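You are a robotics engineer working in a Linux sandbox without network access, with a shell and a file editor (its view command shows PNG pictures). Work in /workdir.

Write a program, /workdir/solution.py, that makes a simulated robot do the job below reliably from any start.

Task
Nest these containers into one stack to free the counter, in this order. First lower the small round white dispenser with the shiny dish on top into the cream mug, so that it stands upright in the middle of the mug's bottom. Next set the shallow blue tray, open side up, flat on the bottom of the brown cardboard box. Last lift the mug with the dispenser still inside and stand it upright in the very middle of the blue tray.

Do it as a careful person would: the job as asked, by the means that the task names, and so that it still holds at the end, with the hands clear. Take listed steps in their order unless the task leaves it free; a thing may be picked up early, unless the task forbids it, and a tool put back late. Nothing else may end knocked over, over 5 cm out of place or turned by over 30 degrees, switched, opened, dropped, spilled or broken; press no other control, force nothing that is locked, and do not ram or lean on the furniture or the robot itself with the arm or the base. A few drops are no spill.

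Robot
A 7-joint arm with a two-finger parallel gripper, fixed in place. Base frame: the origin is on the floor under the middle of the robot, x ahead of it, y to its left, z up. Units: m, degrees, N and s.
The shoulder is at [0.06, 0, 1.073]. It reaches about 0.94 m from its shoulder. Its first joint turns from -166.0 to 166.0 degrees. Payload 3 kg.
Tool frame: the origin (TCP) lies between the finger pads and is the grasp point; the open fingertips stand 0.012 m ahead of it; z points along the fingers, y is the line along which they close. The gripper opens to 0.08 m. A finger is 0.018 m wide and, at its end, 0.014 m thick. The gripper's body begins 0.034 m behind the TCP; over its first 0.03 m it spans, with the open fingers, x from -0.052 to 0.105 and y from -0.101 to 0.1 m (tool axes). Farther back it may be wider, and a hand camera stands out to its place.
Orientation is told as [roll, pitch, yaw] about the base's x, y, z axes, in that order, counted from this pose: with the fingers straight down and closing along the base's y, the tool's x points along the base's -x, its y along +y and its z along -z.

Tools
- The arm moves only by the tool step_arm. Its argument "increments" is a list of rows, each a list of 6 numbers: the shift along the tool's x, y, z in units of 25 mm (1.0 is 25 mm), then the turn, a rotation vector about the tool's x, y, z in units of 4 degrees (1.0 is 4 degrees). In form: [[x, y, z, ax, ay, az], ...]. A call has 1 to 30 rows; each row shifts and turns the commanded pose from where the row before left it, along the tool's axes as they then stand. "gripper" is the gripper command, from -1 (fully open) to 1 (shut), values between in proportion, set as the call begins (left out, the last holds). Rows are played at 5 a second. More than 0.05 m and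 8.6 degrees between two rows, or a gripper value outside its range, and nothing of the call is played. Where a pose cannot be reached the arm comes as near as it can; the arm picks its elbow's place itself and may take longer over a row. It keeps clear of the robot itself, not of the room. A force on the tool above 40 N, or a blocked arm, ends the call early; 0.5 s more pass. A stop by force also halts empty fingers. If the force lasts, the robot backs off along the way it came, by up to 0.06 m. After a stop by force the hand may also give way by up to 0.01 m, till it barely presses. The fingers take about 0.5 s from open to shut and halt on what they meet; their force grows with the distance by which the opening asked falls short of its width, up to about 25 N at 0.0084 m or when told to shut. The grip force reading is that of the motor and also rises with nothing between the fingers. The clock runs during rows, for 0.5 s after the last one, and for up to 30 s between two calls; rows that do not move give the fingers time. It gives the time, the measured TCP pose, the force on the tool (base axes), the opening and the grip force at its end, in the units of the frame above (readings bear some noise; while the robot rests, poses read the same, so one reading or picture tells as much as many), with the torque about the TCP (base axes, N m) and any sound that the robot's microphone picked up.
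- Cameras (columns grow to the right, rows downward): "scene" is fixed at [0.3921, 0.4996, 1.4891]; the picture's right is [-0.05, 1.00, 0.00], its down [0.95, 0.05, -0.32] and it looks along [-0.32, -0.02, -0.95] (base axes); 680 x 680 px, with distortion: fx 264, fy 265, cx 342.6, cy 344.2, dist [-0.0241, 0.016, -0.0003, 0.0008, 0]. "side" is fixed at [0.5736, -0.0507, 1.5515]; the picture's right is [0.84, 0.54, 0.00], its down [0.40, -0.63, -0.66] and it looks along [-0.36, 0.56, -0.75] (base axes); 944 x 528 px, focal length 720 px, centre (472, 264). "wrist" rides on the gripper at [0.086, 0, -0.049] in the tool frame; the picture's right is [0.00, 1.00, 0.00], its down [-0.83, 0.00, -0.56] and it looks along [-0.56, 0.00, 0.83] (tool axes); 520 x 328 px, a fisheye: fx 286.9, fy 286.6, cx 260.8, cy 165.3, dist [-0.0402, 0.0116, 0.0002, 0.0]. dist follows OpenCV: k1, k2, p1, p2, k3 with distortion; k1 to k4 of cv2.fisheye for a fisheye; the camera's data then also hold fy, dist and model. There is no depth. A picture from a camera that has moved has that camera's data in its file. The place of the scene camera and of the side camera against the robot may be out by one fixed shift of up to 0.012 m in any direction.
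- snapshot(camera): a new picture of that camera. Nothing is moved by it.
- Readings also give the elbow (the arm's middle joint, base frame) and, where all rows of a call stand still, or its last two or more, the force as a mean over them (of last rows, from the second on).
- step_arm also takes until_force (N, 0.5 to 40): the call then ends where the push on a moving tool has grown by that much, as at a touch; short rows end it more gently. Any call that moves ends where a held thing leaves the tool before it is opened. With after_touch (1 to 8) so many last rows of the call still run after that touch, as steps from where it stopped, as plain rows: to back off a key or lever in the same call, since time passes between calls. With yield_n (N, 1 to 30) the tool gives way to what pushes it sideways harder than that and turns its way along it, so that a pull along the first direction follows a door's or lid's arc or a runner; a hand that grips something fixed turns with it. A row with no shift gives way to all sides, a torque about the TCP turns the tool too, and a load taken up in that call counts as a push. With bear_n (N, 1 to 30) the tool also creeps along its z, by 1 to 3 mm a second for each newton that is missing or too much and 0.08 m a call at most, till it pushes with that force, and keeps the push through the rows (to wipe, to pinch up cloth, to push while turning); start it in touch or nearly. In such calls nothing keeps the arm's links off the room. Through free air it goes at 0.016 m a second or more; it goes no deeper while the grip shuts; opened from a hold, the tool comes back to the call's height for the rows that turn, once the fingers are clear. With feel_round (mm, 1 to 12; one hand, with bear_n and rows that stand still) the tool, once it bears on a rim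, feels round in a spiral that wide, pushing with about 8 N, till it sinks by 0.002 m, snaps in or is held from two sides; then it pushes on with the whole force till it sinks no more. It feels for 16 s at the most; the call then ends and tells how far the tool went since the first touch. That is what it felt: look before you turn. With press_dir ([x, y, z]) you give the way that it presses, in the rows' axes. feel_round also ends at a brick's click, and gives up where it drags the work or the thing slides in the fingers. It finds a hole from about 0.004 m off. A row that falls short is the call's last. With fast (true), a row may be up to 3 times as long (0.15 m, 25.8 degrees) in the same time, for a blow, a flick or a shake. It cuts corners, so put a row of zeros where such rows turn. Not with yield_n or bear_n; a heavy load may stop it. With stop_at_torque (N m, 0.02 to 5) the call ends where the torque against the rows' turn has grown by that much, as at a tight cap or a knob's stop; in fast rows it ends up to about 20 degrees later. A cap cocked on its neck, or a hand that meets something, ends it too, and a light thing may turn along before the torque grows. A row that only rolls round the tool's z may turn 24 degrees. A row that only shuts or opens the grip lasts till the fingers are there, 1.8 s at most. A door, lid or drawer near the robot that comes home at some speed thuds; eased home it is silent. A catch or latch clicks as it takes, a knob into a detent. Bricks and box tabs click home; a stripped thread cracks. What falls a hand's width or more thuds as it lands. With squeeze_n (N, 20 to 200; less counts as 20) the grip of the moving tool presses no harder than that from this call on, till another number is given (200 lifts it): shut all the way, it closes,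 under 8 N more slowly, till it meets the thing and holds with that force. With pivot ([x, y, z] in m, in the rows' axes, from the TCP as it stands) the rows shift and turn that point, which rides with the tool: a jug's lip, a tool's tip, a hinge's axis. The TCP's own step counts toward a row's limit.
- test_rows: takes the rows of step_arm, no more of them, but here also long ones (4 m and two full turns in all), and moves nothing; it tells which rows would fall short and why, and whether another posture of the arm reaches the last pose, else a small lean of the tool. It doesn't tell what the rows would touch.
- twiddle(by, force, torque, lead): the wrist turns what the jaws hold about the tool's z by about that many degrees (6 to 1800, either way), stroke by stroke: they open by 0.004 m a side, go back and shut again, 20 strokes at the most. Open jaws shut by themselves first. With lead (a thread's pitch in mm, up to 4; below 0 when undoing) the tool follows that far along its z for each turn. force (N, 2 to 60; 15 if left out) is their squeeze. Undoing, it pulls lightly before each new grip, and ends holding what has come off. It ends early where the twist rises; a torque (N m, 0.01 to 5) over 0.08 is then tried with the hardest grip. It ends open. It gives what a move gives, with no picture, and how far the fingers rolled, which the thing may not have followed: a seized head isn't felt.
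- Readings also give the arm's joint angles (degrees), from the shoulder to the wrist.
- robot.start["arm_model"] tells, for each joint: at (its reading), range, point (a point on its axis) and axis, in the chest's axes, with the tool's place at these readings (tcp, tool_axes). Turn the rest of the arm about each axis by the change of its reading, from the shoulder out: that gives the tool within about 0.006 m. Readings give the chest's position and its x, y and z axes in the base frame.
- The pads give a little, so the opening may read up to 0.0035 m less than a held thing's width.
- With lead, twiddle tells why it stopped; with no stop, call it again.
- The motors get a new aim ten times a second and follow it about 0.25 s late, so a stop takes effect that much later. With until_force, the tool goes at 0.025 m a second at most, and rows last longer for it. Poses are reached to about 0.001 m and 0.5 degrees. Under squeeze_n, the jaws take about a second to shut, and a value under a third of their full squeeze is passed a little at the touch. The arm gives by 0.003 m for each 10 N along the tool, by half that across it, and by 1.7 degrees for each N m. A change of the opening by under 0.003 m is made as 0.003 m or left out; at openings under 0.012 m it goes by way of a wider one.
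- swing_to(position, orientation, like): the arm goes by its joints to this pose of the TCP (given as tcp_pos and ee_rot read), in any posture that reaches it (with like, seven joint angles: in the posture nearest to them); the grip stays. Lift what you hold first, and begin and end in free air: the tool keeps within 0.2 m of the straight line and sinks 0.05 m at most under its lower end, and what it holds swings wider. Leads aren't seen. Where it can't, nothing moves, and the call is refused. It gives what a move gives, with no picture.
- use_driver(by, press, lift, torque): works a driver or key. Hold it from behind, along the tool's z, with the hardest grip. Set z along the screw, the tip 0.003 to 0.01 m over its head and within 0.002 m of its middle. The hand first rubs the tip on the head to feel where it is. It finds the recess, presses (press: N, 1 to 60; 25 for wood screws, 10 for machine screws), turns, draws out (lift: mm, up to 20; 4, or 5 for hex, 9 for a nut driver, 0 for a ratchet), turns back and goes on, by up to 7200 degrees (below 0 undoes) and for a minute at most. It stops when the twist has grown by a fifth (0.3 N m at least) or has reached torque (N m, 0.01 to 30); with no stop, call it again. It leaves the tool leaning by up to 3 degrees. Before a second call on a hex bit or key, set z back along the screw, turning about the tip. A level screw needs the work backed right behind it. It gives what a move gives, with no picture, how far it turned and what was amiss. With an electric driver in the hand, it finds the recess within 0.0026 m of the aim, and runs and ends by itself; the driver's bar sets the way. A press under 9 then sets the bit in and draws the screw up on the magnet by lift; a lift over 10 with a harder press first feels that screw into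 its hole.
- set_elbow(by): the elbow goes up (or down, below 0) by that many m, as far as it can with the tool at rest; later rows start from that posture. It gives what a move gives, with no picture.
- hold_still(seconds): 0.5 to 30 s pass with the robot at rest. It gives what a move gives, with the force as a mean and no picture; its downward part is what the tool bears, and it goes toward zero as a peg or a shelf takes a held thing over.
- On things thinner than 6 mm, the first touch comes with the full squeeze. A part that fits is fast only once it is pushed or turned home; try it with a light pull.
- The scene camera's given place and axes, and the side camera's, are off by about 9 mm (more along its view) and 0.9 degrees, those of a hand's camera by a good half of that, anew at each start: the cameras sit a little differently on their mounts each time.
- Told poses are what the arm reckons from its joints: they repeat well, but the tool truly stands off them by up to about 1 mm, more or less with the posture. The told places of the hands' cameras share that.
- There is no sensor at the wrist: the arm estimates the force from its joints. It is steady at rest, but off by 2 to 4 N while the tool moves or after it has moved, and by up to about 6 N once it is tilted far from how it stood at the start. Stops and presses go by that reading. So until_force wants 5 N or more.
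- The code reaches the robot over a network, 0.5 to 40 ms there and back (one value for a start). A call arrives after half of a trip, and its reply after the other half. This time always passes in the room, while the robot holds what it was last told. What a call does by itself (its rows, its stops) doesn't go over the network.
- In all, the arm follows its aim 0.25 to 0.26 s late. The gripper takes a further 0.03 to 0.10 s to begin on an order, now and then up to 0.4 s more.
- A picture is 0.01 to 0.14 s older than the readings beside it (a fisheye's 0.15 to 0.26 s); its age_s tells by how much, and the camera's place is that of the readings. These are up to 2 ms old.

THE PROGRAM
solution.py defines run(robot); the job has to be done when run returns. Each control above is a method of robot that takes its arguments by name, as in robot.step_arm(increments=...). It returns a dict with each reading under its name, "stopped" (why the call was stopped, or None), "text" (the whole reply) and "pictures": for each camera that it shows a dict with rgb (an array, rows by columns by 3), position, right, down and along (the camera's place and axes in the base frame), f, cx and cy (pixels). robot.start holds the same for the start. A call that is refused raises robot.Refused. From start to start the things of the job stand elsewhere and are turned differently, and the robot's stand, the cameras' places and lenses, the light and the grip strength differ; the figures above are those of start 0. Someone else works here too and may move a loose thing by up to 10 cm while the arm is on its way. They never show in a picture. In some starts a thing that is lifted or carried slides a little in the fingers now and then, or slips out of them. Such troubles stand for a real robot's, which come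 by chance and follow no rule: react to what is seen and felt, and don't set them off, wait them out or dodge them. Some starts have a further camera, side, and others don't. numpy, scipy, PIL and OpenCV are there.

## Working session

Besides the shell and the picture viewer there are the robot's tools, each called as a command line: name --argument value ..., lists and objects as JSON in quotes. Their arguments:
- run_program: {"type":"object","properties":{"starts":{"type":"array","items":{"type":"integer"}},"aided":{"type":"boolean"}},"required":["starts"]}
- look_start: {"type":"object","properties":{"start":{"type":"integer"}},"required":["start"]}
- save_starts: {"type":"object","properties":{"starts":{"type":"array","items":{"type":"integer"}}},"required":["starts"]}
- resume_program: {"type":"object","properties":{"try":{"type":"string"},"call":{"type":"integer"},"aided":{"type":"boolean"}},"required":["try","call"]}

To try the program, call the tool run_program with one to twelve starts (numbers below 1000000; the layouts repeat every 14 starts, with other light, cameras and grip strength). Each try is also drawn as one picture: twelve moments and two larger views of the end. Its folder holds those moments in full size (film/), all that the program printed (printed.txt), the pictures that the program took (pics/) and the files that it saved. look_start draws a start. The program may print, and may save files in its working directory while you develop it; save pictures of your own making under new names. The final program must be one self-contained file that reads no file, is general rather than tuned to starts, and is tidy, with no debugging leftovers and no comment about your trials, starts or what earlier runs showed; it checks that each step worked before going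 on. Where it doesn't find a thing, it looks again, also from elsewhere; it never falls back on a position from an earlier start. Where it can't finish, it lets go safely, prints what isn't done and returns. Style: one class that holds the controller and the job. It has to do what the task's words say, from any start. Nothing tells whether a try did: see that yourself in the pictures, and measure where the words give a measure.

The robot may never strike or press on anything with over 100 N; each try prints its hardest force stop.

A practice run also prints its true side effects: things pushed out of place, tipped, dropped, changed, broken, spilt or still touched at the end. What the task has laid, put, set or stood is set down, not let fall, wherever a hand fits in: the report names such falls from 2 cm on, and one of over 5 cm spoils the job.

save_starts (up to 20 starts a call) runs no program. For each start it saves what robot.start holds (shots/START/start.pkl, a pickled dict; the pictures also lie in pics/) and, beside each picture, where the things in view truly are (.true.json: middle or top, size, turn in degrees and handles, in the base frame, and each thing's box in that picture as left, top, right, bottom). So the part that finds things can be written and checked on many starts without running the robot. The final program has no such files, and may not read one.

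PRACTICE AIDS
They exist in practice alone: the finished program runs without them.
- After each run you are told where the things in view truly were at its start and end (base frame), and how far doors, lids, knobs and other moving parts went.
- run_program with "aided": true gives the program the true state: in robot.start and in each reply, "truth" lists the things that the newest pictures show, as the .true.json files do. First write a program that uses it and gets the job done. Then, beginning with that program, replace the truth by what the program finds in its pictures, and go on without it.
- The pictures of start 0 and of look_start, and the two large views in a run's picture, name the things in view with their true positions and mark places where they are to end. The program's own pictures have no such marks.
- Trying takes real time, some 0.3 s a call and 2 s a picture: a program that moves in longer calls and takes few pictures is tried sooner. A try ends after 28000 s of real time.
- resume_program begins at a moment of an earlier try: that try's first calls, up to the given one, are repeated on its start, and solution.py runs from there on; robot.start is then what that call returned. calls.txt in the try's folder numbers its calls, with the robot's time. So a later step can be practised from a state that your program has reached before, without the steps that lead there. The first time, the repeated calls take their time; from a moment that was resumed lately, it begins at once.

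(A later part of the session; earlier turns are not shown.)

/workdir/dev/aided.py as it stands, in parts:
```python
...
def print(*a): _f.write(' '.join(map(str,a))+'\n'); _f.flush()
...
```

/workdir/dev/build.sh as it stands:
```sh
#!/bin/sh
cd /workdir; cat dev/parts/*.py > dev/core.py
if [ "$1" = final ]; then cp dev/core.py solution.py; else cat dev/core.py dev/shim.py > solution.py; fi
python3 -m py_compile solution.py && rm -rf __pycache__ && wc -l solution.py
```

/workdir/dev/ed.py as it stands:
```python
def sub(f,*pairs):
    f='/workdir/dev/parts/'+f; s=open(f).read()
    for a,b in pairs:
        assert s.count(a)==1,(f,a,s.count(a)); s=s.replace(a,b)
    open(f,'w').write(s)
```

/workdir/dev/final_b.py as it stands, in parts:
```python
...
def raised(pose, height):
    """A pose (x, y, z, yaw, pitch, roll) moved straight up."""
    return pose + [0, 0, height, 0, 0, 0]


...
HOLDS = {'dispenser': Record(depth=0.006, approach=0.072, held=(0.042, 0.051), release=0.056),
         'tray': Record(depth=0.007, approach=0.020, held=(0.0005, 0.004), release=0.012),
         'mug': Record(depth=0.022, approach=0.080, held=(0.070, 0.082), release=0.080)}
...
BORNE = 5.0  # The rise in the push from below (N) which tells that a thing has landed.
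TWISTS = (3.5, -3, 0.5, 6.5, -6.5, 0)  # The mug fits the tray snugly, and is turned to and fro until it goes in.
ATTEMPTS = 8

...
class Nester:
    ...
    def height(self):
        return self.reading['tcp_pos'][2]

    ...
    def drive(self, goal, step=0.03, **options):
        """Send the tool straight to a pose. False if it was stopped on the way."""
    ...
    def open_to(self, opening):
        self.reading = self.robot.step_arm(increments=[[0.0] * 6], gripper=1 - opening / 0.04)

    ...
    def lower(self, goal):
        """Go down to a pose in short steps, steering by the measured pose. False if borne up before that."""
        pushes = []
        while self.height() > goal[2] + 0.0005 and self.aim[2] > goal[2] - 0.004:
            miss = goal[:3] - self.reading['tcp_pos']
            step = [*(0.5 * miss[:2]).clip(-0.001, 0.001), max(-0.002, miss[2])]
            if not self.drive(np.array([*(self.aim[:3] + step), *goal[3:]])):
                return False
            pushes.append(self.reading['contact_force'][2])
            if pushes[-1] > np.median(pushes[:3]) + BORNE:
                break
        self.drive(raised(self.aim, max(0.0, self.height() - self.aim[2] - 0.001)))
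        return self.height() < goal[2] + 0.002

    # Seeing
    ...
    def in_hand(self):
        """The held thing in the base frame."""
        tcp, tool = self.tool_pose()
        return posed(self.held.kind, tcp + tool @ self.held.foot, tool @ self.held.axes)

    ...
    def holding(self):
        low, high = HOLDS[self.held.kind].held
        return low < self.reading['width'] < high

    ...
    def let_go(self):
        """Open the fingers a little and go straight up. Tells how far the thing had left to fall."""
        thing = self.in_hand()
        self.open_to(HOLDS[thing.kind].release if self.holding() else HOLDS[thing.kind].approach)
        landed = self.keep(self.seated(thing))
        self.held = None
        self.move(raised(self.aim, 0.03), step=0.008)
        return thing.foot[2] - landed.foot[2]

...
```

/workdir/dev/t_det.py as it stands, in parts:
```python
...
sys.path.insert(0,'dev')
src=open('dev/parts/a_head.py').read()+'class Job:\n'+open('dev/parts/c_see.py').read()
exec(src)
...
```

View /workdir/dev/sheet241.png

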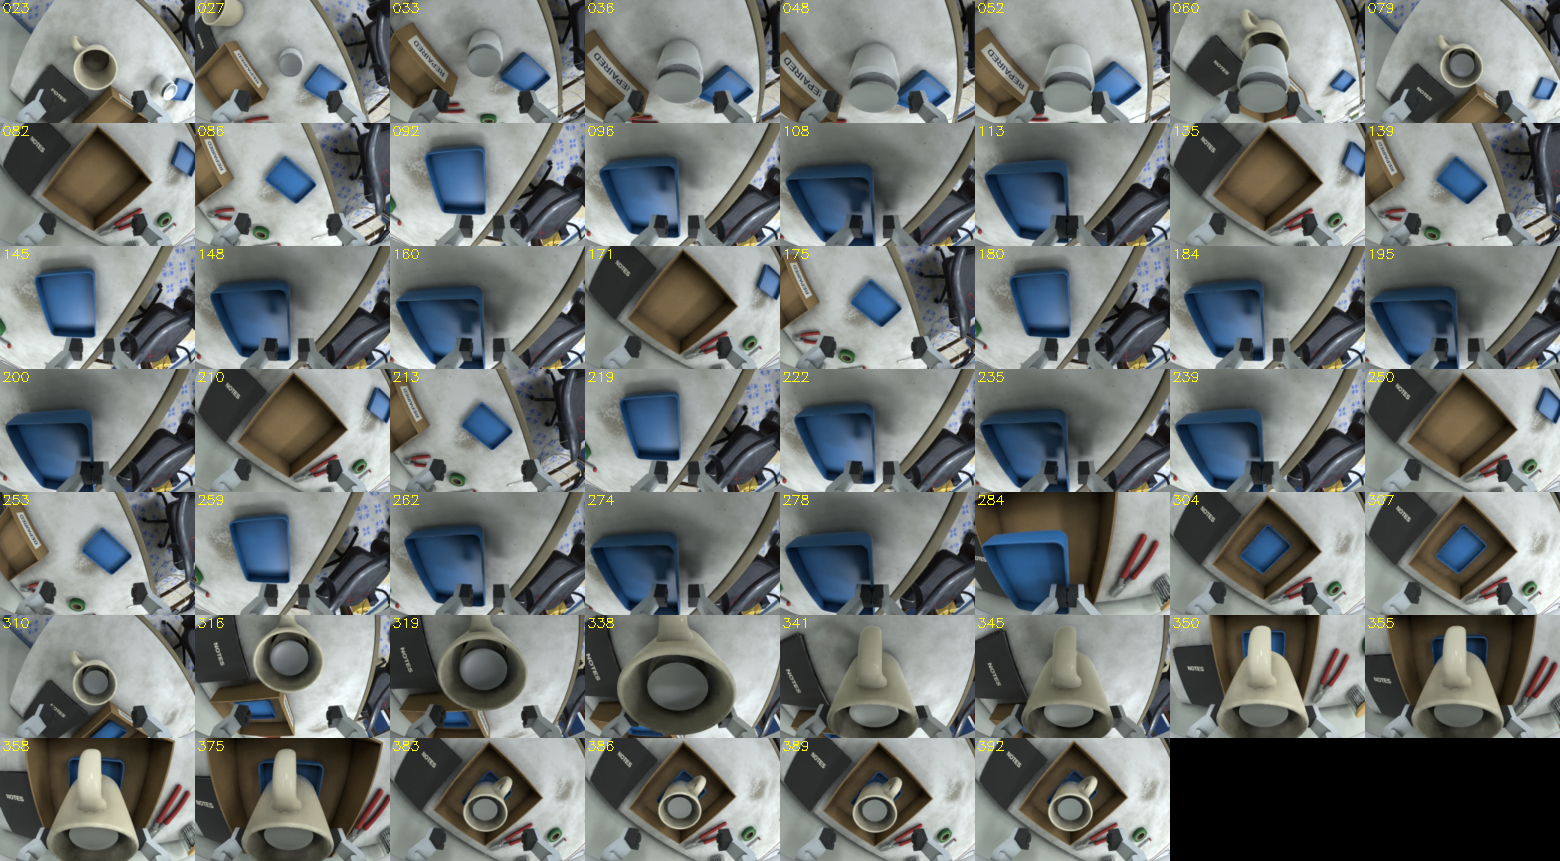

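View /workdir/runs/034_start241/film.png

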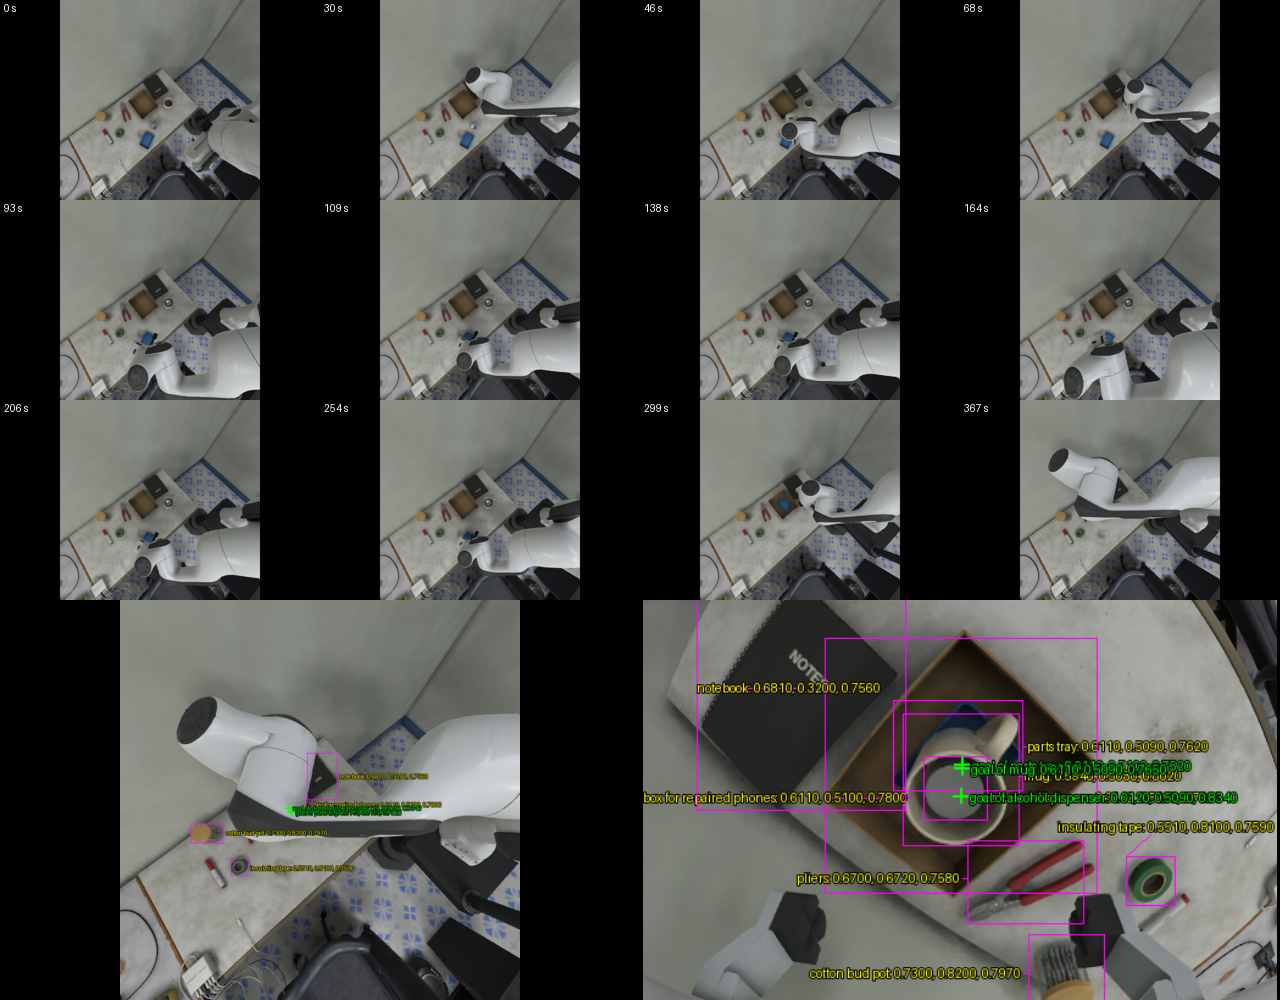

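View /workdir/dev/sheet236.png

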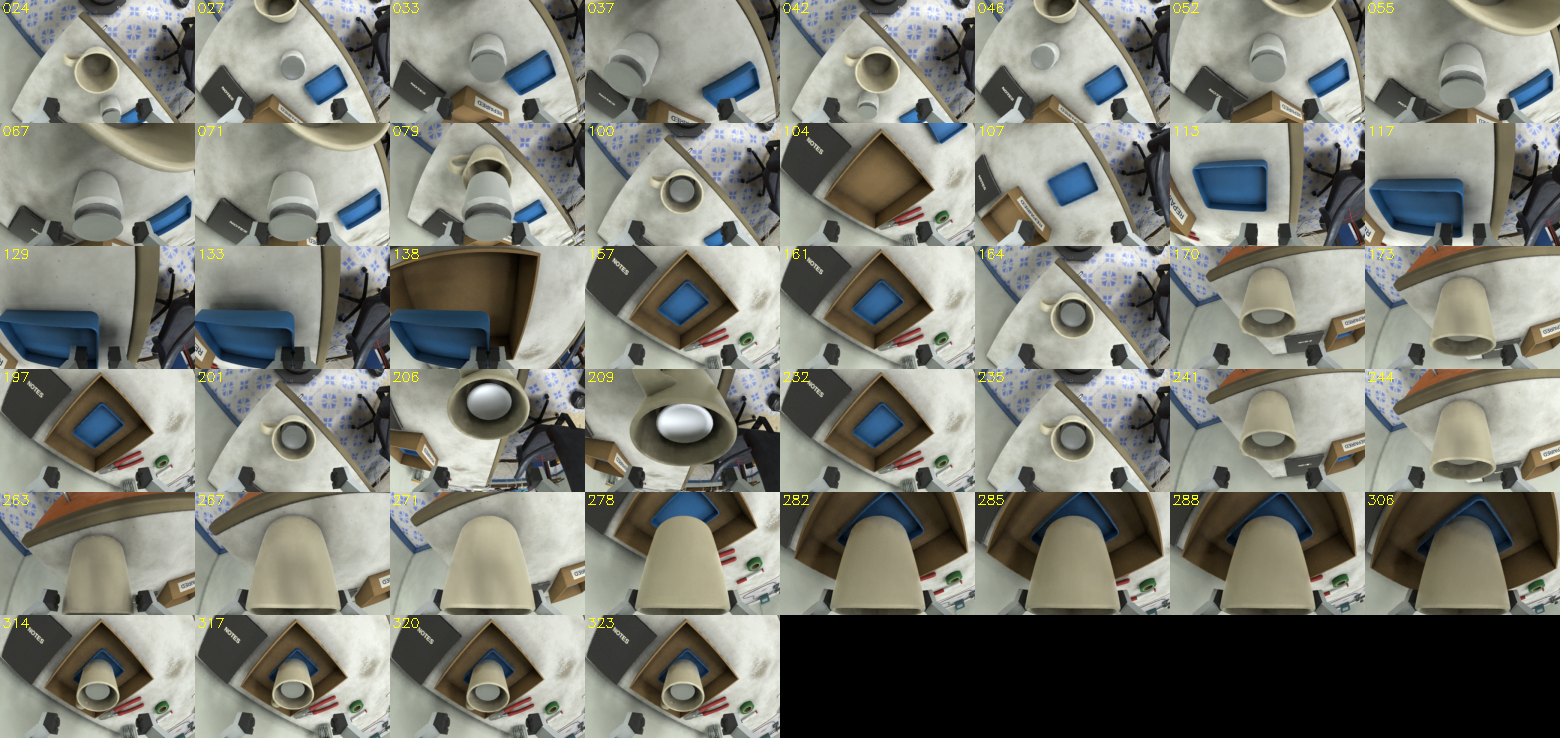

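View /workdir/dev/sheet240.png

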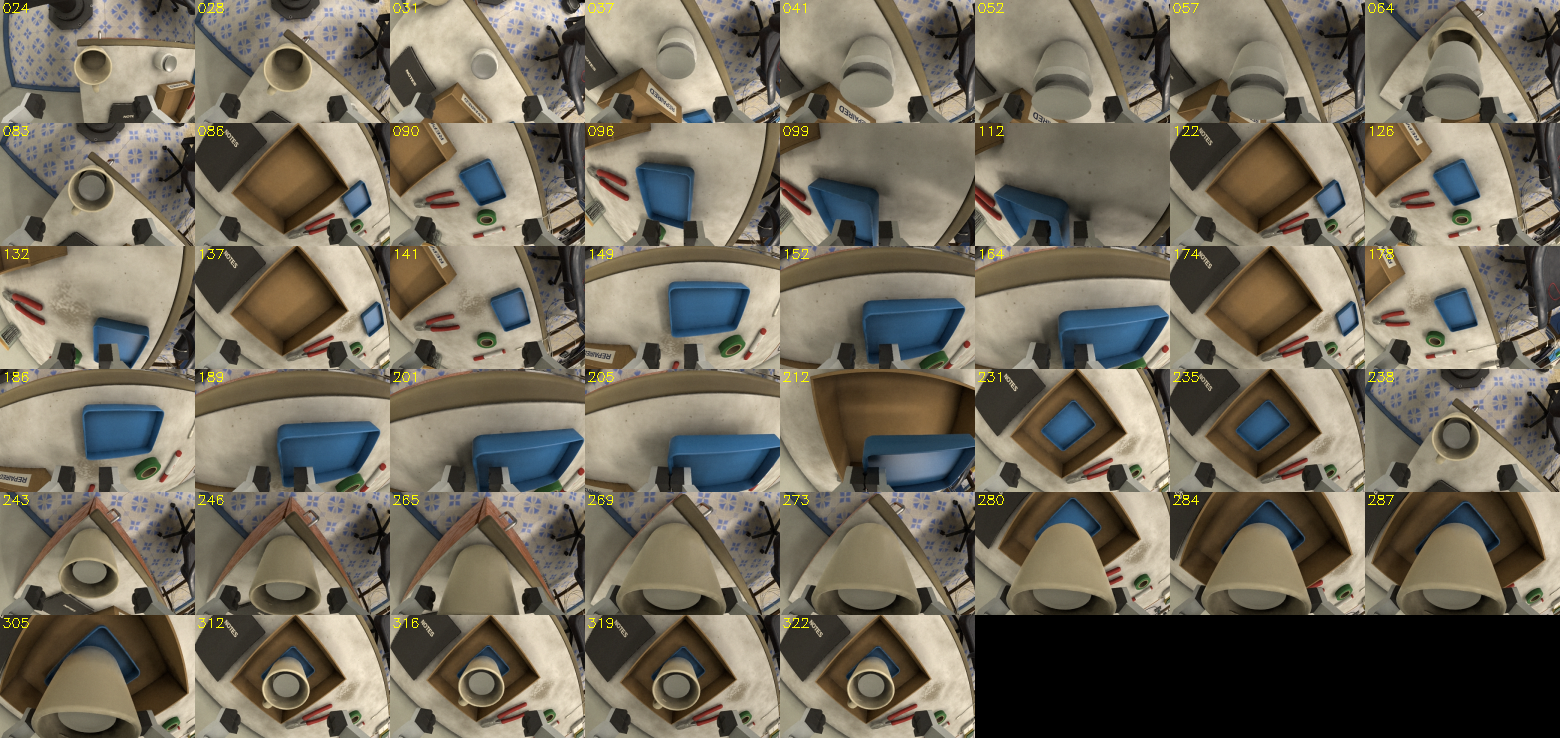

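View /workdir/dev/sheet242.png

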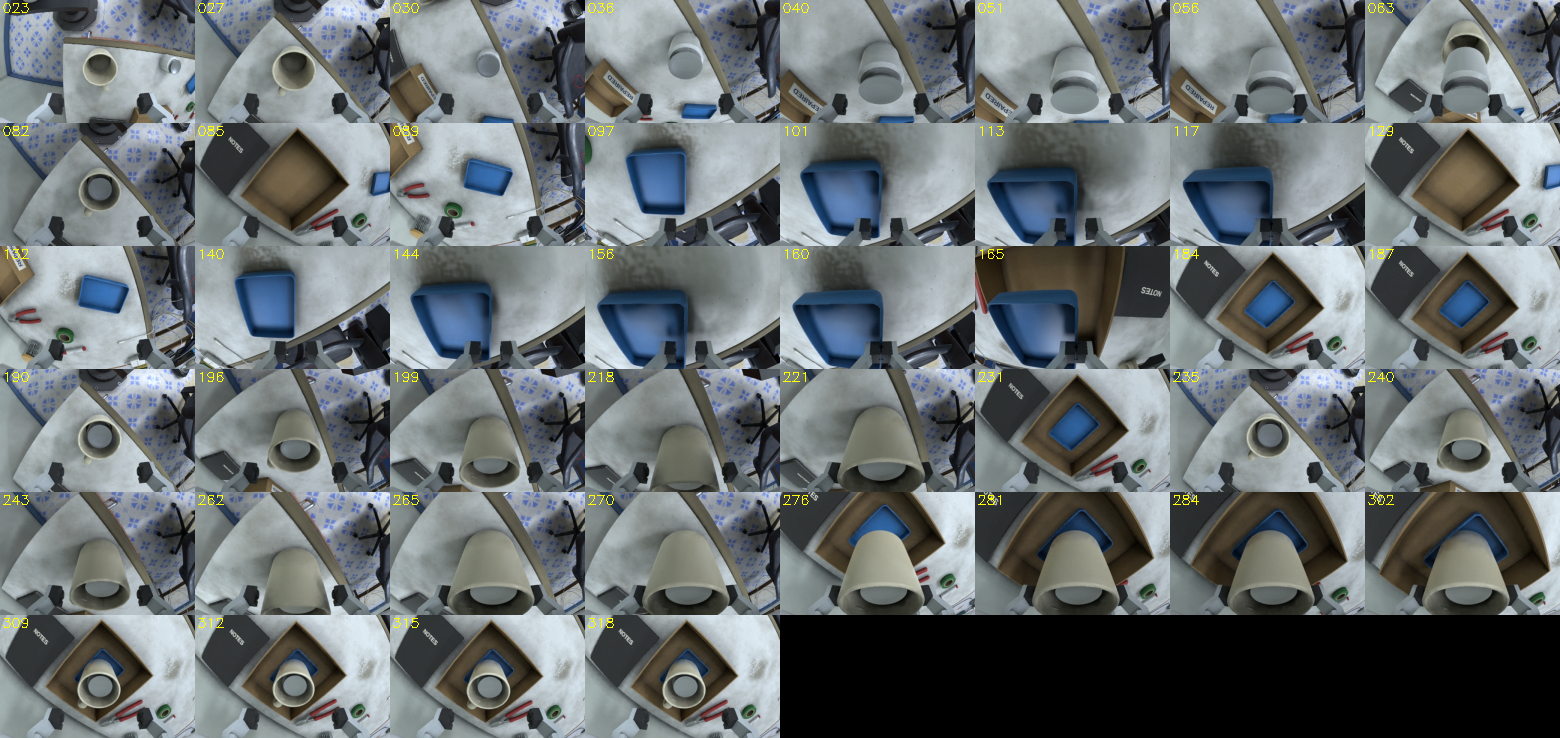

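```bash
cd /workdir && sh dev/build.sh && for d in runs/034_start*; do echo -n "$(basename $d) $(ls $d/pics/*wrist.png | wc -l); "; done; sed -n 150,178p runs/034_start236/calls.txt | tr '\n' ';'
```

```text
1150 solution.py
034_start234 37; 034_start235 44; 034_start236 49; 034_start237 36; 034_start238 37; 034_start239 36; 034_start240 50; 034_start241 59; 034_start242 49; 034_start243 36; 034_start244 40; 034_start245 36; 150 163.2 s step_arm;151 163.9 s step_arm;152 164.6 s step_arm;153 165.3 s step_arm;154 166.1 s step_arm;155 166.8 s step_arm;156 167.5 s step_arm;157 168.3 s step_arm;158 169.0 s step_arm;159 169.7 s step_arm;160 170.4 s step_arm;161 171.2 s step_arm;162 171.9 s step_arm;163 172.7 s step_arm;164 173.4 s step_arm;165 174.5 s step_arm;166 175.2 s step_arm;167 178.0 s step_arm;168 178.7 s step_arm;169 179.7 s hold_still;170 179.8 s snapshot;171 182.7 s step_arm;172 183.8 s hold_still;173 183.8 s snapshot;174 184.7 s step_arm;175 187.4 s step_arm;176 188.2 s step_arm;177 189.2 s hold_still;178 189.2 s snapshot;
```

run_program --starts '[236,241]' --aided true

```text
start 236: the program ran to its end; ended at 225 s after 217 calls; force stops 0; side effects: none; picture: runs/035_start236/film.png
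truly, at the start (base frame, m): alcohol dispenser middle [0.447, 0.439, 0.784], turned -11.0 degrees; mug middle [0.388, 0.302, 0.797], turned -63.0 degrees; parts tray middle [0.42, 0.556, 0.759], turned -7.0 degrees; box for repaired phones top [0.656, 0.56, 0.752], turned 0.0 degrees
truly, at the end (base frame, m): alcohol dispenser middle [0.656, 0.561, 0.796], turned 51.0 degrees; mug middle [0.674, 0.564, 0.802], turned 4.0 degrees; parts tray middle [0.657, 0.562, 0.762], turned 0.0 degrees; box for repaired phones top [0.656, 0.56, 0.752], turned 0.0 degrees; box for repaired phones middle [0.656, 0.56, 0.78], turned 0.0 degrees; notebook middle [0.726, 0.37, 0.756], turned 85.0 degrees; pliers middle [0.715, 0.722, 0.758], turned -15.0 degrees; insulating tape middle [0.596, 0.86, 0.759], turned 0.0 degrees
truly, parts that move: orange cupboard door turns from 0 (shut) to 100 (open) degrees: 0 at the start, 0 to 0 on the way, 0 at the end
Done: the dispenser stands in the mug, the mug in the tray and the tray in the box.

start 241: the program ran to its end; ended at 236 s after 220 calls; force stops 0; side effects: none; picture: runs/035_start241/film.png
truly, at the start (base frame, m): alcohol dispenser middle [0.409, 0.553, 0.784], turned 20.0 degrees; mug middle [0.476, 0.33, 0.797], turned -101.0 degrees; parts tray middle [0.364, 0.67, 0.759], turned 114.0 degrees; box for repaired phones top [0.611, 0.51, 0.752], turned 0.0 degrees
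truly, at the end (base frame, m): alcohol dispenser middle [0.614, 0.513, 0.796], turned -70.0 degrees; mug middle [0.595, 0.511, 0.802], turned -177.0 degrees; parts tray middle [0.612, 0.512, 0.762], turned 179.0 degrees; box for repaired phones top [0.611, 0.51, 0.752], turned 0.0 degrees; box for repaired phones middle [0.611, 0.51, 0.78], turned 0.0 degrees; notebook middle [0.681, 0.32, 0.756], turned 85.0 degrees; pliers middle [0.67, 0.672, 0.758], turned -15.0 degrees; insulating tape middle [0.551, 0.81, 0.759], turned 0.0 degrees; cotton bud pot middle [0.73, 0.82, 0.797], turned 0.0 degrees
Done: the dispenser stands in the mug, the mug in the tray and the tray in the box.
```

```bash
cd /workdir && sed -n 141,150p runs/034_start236/calls.txt | tr '\n' ';'; awk '/GRIP mug/{f=1} f' runs/035_start236/log.txt | grep -v TRUE | cut -c1-150 | head -30; cat > solution.py <<'E'
import numpy as np
def run(robot):
    def show(r): print(r['tcp_pos'], r['ee_rot'], r['contact_force'], r['width'], r.get('stopped'), r['joint angles'])
    show(robot.start)
    for k in range(16):
        show(robot.step_arm(increments=[[0,0,0.08,0,0,0]]))
E
```

```text
141 153.5 s step_arm;142 156.7 s step_arm;143 157.4 s step_arm;144 158.4 s hold_still;145 158.5 s snapshot;146 160.5 s step_arm;147 161.6 s hold_still;148 161.6 s snapshot;149 162.4 s step_arm;150 163.2 s step_arm;GRIP mug [0.    0.    0.095] 0.022 45 -15 0 [  0.3811   0.317    0.8368 -18.25   -15.       0.    ]
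#27 t155 [351.9 326.9 896.9 -18.5 -14.9  -0.1] w 0.0799
   follow mug [379.5 317.6 751.4] yaw -63.2 tilt 0.0 m0.97 s1.00 c0.90
#28 t158 [352.9 326.4 866.9 -18.  -14.9  -0.1] w 0.0799
   follow mug [380.4 317.3 751.4] yaw -63.2 tilt 0.0 m1.00 s1.00 c0.95
      d [0.3546, 0.3265, 0.8641] [0.6, 0.8, 0.2]
      d [0.3542, 0.326, 0.8627] [1.3, 1.3, -0.5]
      d [0.3542, 0.3261, 0.8606] [0.2, 0.0, 0.0]
      d [0.3542, 0.3258, 0.8584] [0.4, -1.8, 0.0]
      d [0.3543, 0.326, 0.8565] [1.2, 0.0, -0.3]
      d [0.3544, 0.3261, 0.8544] [-0.2, -1.1, 0.1]
      d [0.3543, 0.3259, 0.8522] [1.9, -0.2, 0.7]
      d [0.3544, 0.3258, 0.8505] [1.5, 1.0, 0.8]
      d [0.3544, 0.3261, 0.8484] [0.1, -0.2, 0.4]
      d [0.3543, 0.3261, 0.8467] [1.9, 0.5, 0.1]
      d [0.3544, 0.3262, 0.8444] [2.1, -0.1, 1.6]
      d [0.3539, 0.3252, 0.8421] [0.9, 0.4, 1.3]
      d [0.3543, 0.3257, 0.8411] [1.2, 0.1, 1.6]
      d [0.3542, 0.3259, 0.8389] [0.4, -0.5, 2.1]
      d [0.3547, 0.3255, 0.8366] [0.4, -0.7, -0.1]
      d [0.3546, 0.3255, 0.8365] [0.1, -0.7, 0.0]
   straddled True [0.3544 0.3259 0.8368] [0.3546, 0.3255, 0.8365] [0.1, -0.7, 0.0] foot None
#29 t170 [354.6 325.5 836.5 -18.5 -14.9  -0.1] w 0.0799
   follow mug [380.1 317.6 751.4] yaw -63.2 tilt 0.0 m0.99 s0.48 c1.00
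#30 t173 [382.8 317.2 837.  -17.9 -14.8  -0.1] w 0.0799
   follow mug [380.9 317.8 751.4] yaw -63.2 tilt 0.0 m1.00 s0.68 c1.00
PICK mug True
#31 t177 [382.6 316.9 861.6 -17.9 -14.8  -0.1] w 0.0792
   hold True mug [380.  317.6 776.9] yaw -62.9 tilt 0.3 m1.00 s0.68 c0.97 [24.3 -0.  81.2] bite 22.7
LIFT True
```

resume_program --try "034_start236" --call 162

```text
start 236: the program ran to its end; ended at 184 s after 16 calls; force stops 0; side effects: mug is still touched; picture: runs/036_start236/film.png
truly, at the start (base frame, m): alcohol dispenser middle [0.447, 0.439, 0.784], turned -11.0 degrees; mug middle [0.388, 0.302, 0.797], turned -63.0 degrees; parts tray middle [0.42, 0.556, 0.759], turned -7.0 degrees; box for repaired phones top [0.656, 0.56, 0.752], turned 0.0 degrees
truly, at the end (base frame, m): alcohol dispenser middle [0.379, 0.318, 0.791], turned -10.0 degrees; mug middle [0.388, 0.302, 0.797], turned -64.0 degrees; parts tray middle [0.657, 0.562, 0.762], turned 0.0 degrees; box for repaired phones top [0.656, 0.56, 0.752], turned 0.0 degrees; notebook middle [0.726, 0.37, 0.756], turned 85.0 degrees; box for repaired phones middle [0.656, 0.56, 0.78], turned 0.0 degrees
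truly, parts that move: orange cupboard door turns from 0 (shut) to 100 (open) degrees: 0 at the start, 0 to 0 on the way, 0 at the end
[0.3545, 0.3254, 0.8387] [-0.1, -15.1, -18.0] [1.2, 1.5, 0.8] 0.0799 None [58.0, 9.2, -10.6, 149.8, -39.6, 19.1, 102.9]
[0.3544, 0.3258, 0.8367] [-0.1, -15.1, -18.0] [1.1, 0.4, 0.3] 0.0799 None [58.0, 9.6, -10.7, 149.7, -39.9, 18.8, 103.2]
[0.3555, 0.3253, 0.8347] [-0.1, -15.1, -18.0] [-1.9, -1.2, 0.6] 0.0799 None [58.0, 10.0, -10.9, 149.6, -40.2, 18.5, 103.4]
[0.3553, 0.325, 0.8327] [-0.1, -15.1, -17.9] [-2.1, 0.1, 1.1] 0.0799 None [58.0, 10.4, -11.0, 149.5, -40.5, 18.2, 103.7]
[0.356, 0.3246, 0.8307] [-0.1, -15.1, -17.9] [-0.9, 0.0, 2.2] 0.0799 None [58.0, 10.8, -11.1, 149.4, -40.9, 17.9, 103.9]
[0.3563, 0.3245, 0.8293] [-0.1, -15.1, -18.0] [0.3, -0.8, 2.7] 0.0799 None [58.0, 11.0, -11.2, 149.3, -41.1, 17.7, 104.2]
[0.3573, 0.3253, 0.827] [-0.1, -15.0, -18.0] [0.2, 0.3, 1.1] 0.0799 None [61.5, 11.6, -14.6, 149.2, -39.7, 17.0, 103.2]
[0.3574, 0.3249, 0.8247] [-0.1, -15.0, -18.0] [0.2, -0.1, 0.6] 0.0799 None [61.6, 12.1, -14.7, 149.1, -40.1, 16.7, 103.6]
[0.3579, 0.3247, 0.8234] [-0.1, -15.0, -18.0] [0.8, 0.0, 1.9] 0.0799 None [61.6, 12.4, -14.8, 149.0, -40.3, 16.4, 103.7]
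[0.3586, 0.3243, 0.8212] [-0.1, -15.1, -18.0] [1.7, 1.5, 0.5] 0.0799 None [61.6, 12.8, -15.0, 148.9, -40.5, 16.1, 103.9]
[0.3588, 0.3242, 0.8194] [-0.1, -15.1, -18.0] [2.0, 0.7, -0.8] 0.0799 None [61.6, 13.2, -15.1, 148.8, -40.8, 15.8, 104.2]
[0.3596, 0.3234, 0.8171] [-0.1, -15.1, -18.0] [2.0, -1.4, -1.0] 0.0799 None [61.6, 13.6, -15.3, 148.7, -41.1, 15.5, 104.4]
[0.3595, 0.3236, 0.8156] [-0.1, -15.1, -18.0] [0.9, 0.6, 1.1] 0.0799 None [61.7, 13.9, -15.4, 148.6, -41.3, 15.3, 104.6]
[0.36, 0.3233, 0.8151] [0.0, -15.0, -17.9] [-0.6, 0.3, 4.7] 0.0799 None [61.6, 14.0, -15.4, 148.6, -41.3, 15.0, 104.6]
[0.3602, 0.3243, 0.8152] [0.1, -15.0, -17.9] [-2.8, -2.5, 9.3] 0.0799 None [61.5, 14.1, -15.4, 148.5, -41.3, 14.9, 104.5]
[0.3602, 0.3244, 0.8151] [0.2, -14.9, -17.9] [-4.6, -2.7, 14.7] 0.0799 None [61.4, 14.1, -15.3, 148.5, -41.2, 14.7, 104.4]
[0.3602, 0.3246, 0.8151] [0.4, -14.8, -17.9] [-4.7, -4.5, 20.5] 0.0799 None [61.3, 14.2, -15.2, 148.6, -41.1, 14.5, 104.2]
```

```bash
cd /workdir && cat > solution.py <<'E'
def run(robot):
    print(robot.start['text'][:700])
E
```

```text
(no output)
```

resume_program --try "034_start236" --call 163

```text
start 236: the program ran to its end; ended at 173 s after 0 calls; force stops 0; side effects: none; picture: runs/037_start236/film.png
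truly, at the start (base frame, m): alcohol dispenser middle [0.447, 0.439, 0.784], turned -11.0 degrees; mug middle [0.388, 0.302, 0.797], turned -63.0 degrees; parts tray middle [0.42, 0.556, 0.759], turned -7.0 degrees; box for repaired phones top [0.656, 0.56, 0.752], turned 0.0 degrees
truly, at the end (base frame, m): alcohol dispenser middle [0.379, 0.318, 0.791], turned -10.0 degrees; mug middle [0.388, 0.302, 0.797], turned -63.0 degrees; parts tray middle [0.657, 0.562, 0.762], turned 0.0 degrees; box for repaired phones top [0.656, 0.56, 0.752], turned 0.0 degrees; notebook middle [0.726, 0.37, 0.756], turned 85.0 degrees; box for repaired phones middle [0.656, 0.56, 0.78], turned 0.0 degrees
time: 172.7
tcp_pos: [0.3545, 0.3255, 0.8368]
ee_rot: [-0.1, -15.1, -18.0]
contact_force: [0.9, 0.4, 0.3]
torque: [-0.12, 0.17, 0.18]
width: 0.0799
grip_force: 0.0
joint angles: [58.0, 9.6, -10.7, 149.7, -39.9, 18.8, 103.2]
elbow: [0.143, 0.1039, 1.371]
joints allow a turn about the tool's z of: [20.0, -320.0]
chest position: [0.0, -0.0001, 1.073]
chest axes: [[1.0, 0.0, 0.0], [0.0, 1.0, 0.0], [0.0, 0.0, 1.0]]
```

resume_program --try "034_start236" --call 164

```text
start 236: the program ran to its end; ended at 173 s after 0 calls; force stops 0; side effects: none; picture: runs/038_start236/film.png
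truly, at the start (base frame, m): alcohol dispenser middle [0.447, 0.439, 0.784], turned -11.0 degrees; mug middle [0.388, 0.302, 0.797], turned -63.0 degrees; parts tray middle [0.42, 0.556, 0.759], turned -7.0 degrees; box for repaired phones top [0.656, 0.56, 0.752], turned 0.0 degrees
truly, at the end (base frame, m): alcohol dispenser middle [0.379, 0.318, 0.791], turned -10.0 degrees; mug middle [0.388, 0.302, 0.797], turned -63.0 degrees; parts tray middle [0.657, 0.562, 0.762], turned 0.0 degrees; box for repaired phones top [0.656, 0.56, 0.752], turned 0.0 degrees; notebook middle [0.726, 0.37, 0.756], turned 85.0 degrees; box for repaired phones middle [0.656, 0.56, 0.78], turned 0.0 degrees
time: 173.4
tcp_pos: [0.3541, 0.3258, 0.8384]
ee_rot: [-0.1, -15.1, -18.0]
contact_force: [0.9, -1.3, -0.2]
torque: [0.13, 0.04, 0.03]
width: 0.0799
grip_force: 0.0
joint angles: [58.0, 9.3, -10.6, 149.8, -39.6, 19.1, 103.0]
elbow: [0.142, 0.1029, 1.372]
joints allow a turn about the tool's z of: [20.0, -320.0]
chest position: [0.0, -0.0001, 1.073]
chest axes: [[1.0, 0.0, 0.0], [0.0, 1.0, 0.0], [0.0, 0.0, 1.0]]
```

```bash
cd /workdir && python3 - <<'E'
import sys; sys.path.insert(0,'dev')
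from ed import sub
sub('b_move.py',
("""        while self.height() > goal[2] + 0.0005 and self.aim[2] > goal[2] - 0.004:
""","""        while self.height() > goal[2] + 0.0005:
"""),
("""            if pushes[-1] > np.median(pushes[:3]) + BORNE:
                break
        self.drive(raised(self.aim, max(0.0, self.height() - self.aim[2] - 0.001)))
        return self.height() < goal[2] + 0.002
""","""            if pushes[-1] > np.median(pushes[:3]) + BORNE or self.aim[2] < goal[2] - 0.004:
                short = self.height() - goal[2]
                self.drive(raised(self.aim, max(0.0, self.height() - self.aim[2] - 0.001)))
                return short < 0.002
        return True
"""))
sub('a_head.py',("ATTEMPTS = 8","ATTEMPTS = 12"))
sub('e_job.py',
("""        thing = self.in_hand()
        self.open_to(HOLDS[thing.kind].release if self.holding() else HOLDS[thing.kind].approach)
""","""        thing, hold = self.in_hand(), HOLDS[self.held.kind]
        if not self.holding():
            print(f'Lost hold of the {thing.kind}.')
        self.open_to(hold.release if self.holding() else hold.approach)
"""))
E
sh dev/build.sh final && cp solution.py dev/final_c.py && sha256sum solution.py; awk 'length>120' solution.py; diff dev/final_b.py solution.py; grep -n "def lower(" -A16 solution.py; python3 -c "import ast;ast.parse(open('solution.py').read())"
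```

```text
1099 solution.py
9b73039156a892507ee316c6a1cb57d3a7cb49670e34c3868b7289ae918acae1  solution.py
154c154
< ATTEMPTS = 8
---
> ATTEMPTS = 12
401c401
<         while self.height() > goal[2] + 0.0005 and self.aim[2] > goal[2] - 0.004:
---
>         while self.height() > goal[2] + 0.0005:
407,410c407,411
<             if pushes[-1] > np.median(pushes[:3]) + BORNE:
<                 break
<         self.drive(raised(self.aim, max(0.0, self.height() - self.aim[2] - 0.001)))
<         return self.height() < goal[2] + 0.002
---
>             if pushes[-1] > np.median(pushes[:3]) + BORNE or self.aim[2] < goal[2] - 0.004:
>                 short = self.height() - goal[2]
>                 self.drive(raised(self.aim, max(0.0, self.height() - self.aim[2] - 0.001)))
>                 return short < 0.002
>         return True
1029,1030c1030,1033
<         thing = self.in_hand()
<         self.open_to(HOLDS[thing.kind].release if self.holding() else HOLDS[thing.kind].approach)
---
>         thing, hold = self.in_hand(), HOLDS[self.held.kind]
>         if not self.holding():
>             print(f'Lost hold of the {thing.kind}.')
>         self.open_to(hold.release if self.holding() else hold.approach)
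398:    def lower(self, goal):
399-        """Go down to a pose in short steps, steering by the measured pose. False if borne up before that."""
400-        pushes = []
401-        while self.height() > goal[2] + 0.0005:
402-            miss = goal[:3] - self.reading['tcp_pos']
403-            step = [*(0.5 * miss[:2]).clip(-0.001, 0.001), max(-0.002, miss[2])]
404-            if not self.drive(np.array([*(self.aim[:3] + step), *goal[3:]])):
405-                return False
406-            pushes.append(self.reading['contact_force'][2])
407-            if pushes[-1] > np.median(pushes[:3]) + BORNE or self.aim[2] < goal[2] - 0.004:
408-                short = self.height() - goal[2]
409-                self.drive(raised(self.aim, max(0.0, self.height() - self.aim[2] - 0.001)))
410-                return short < 0.002
411-        return True
412-
413-    # Seeing
414-
```

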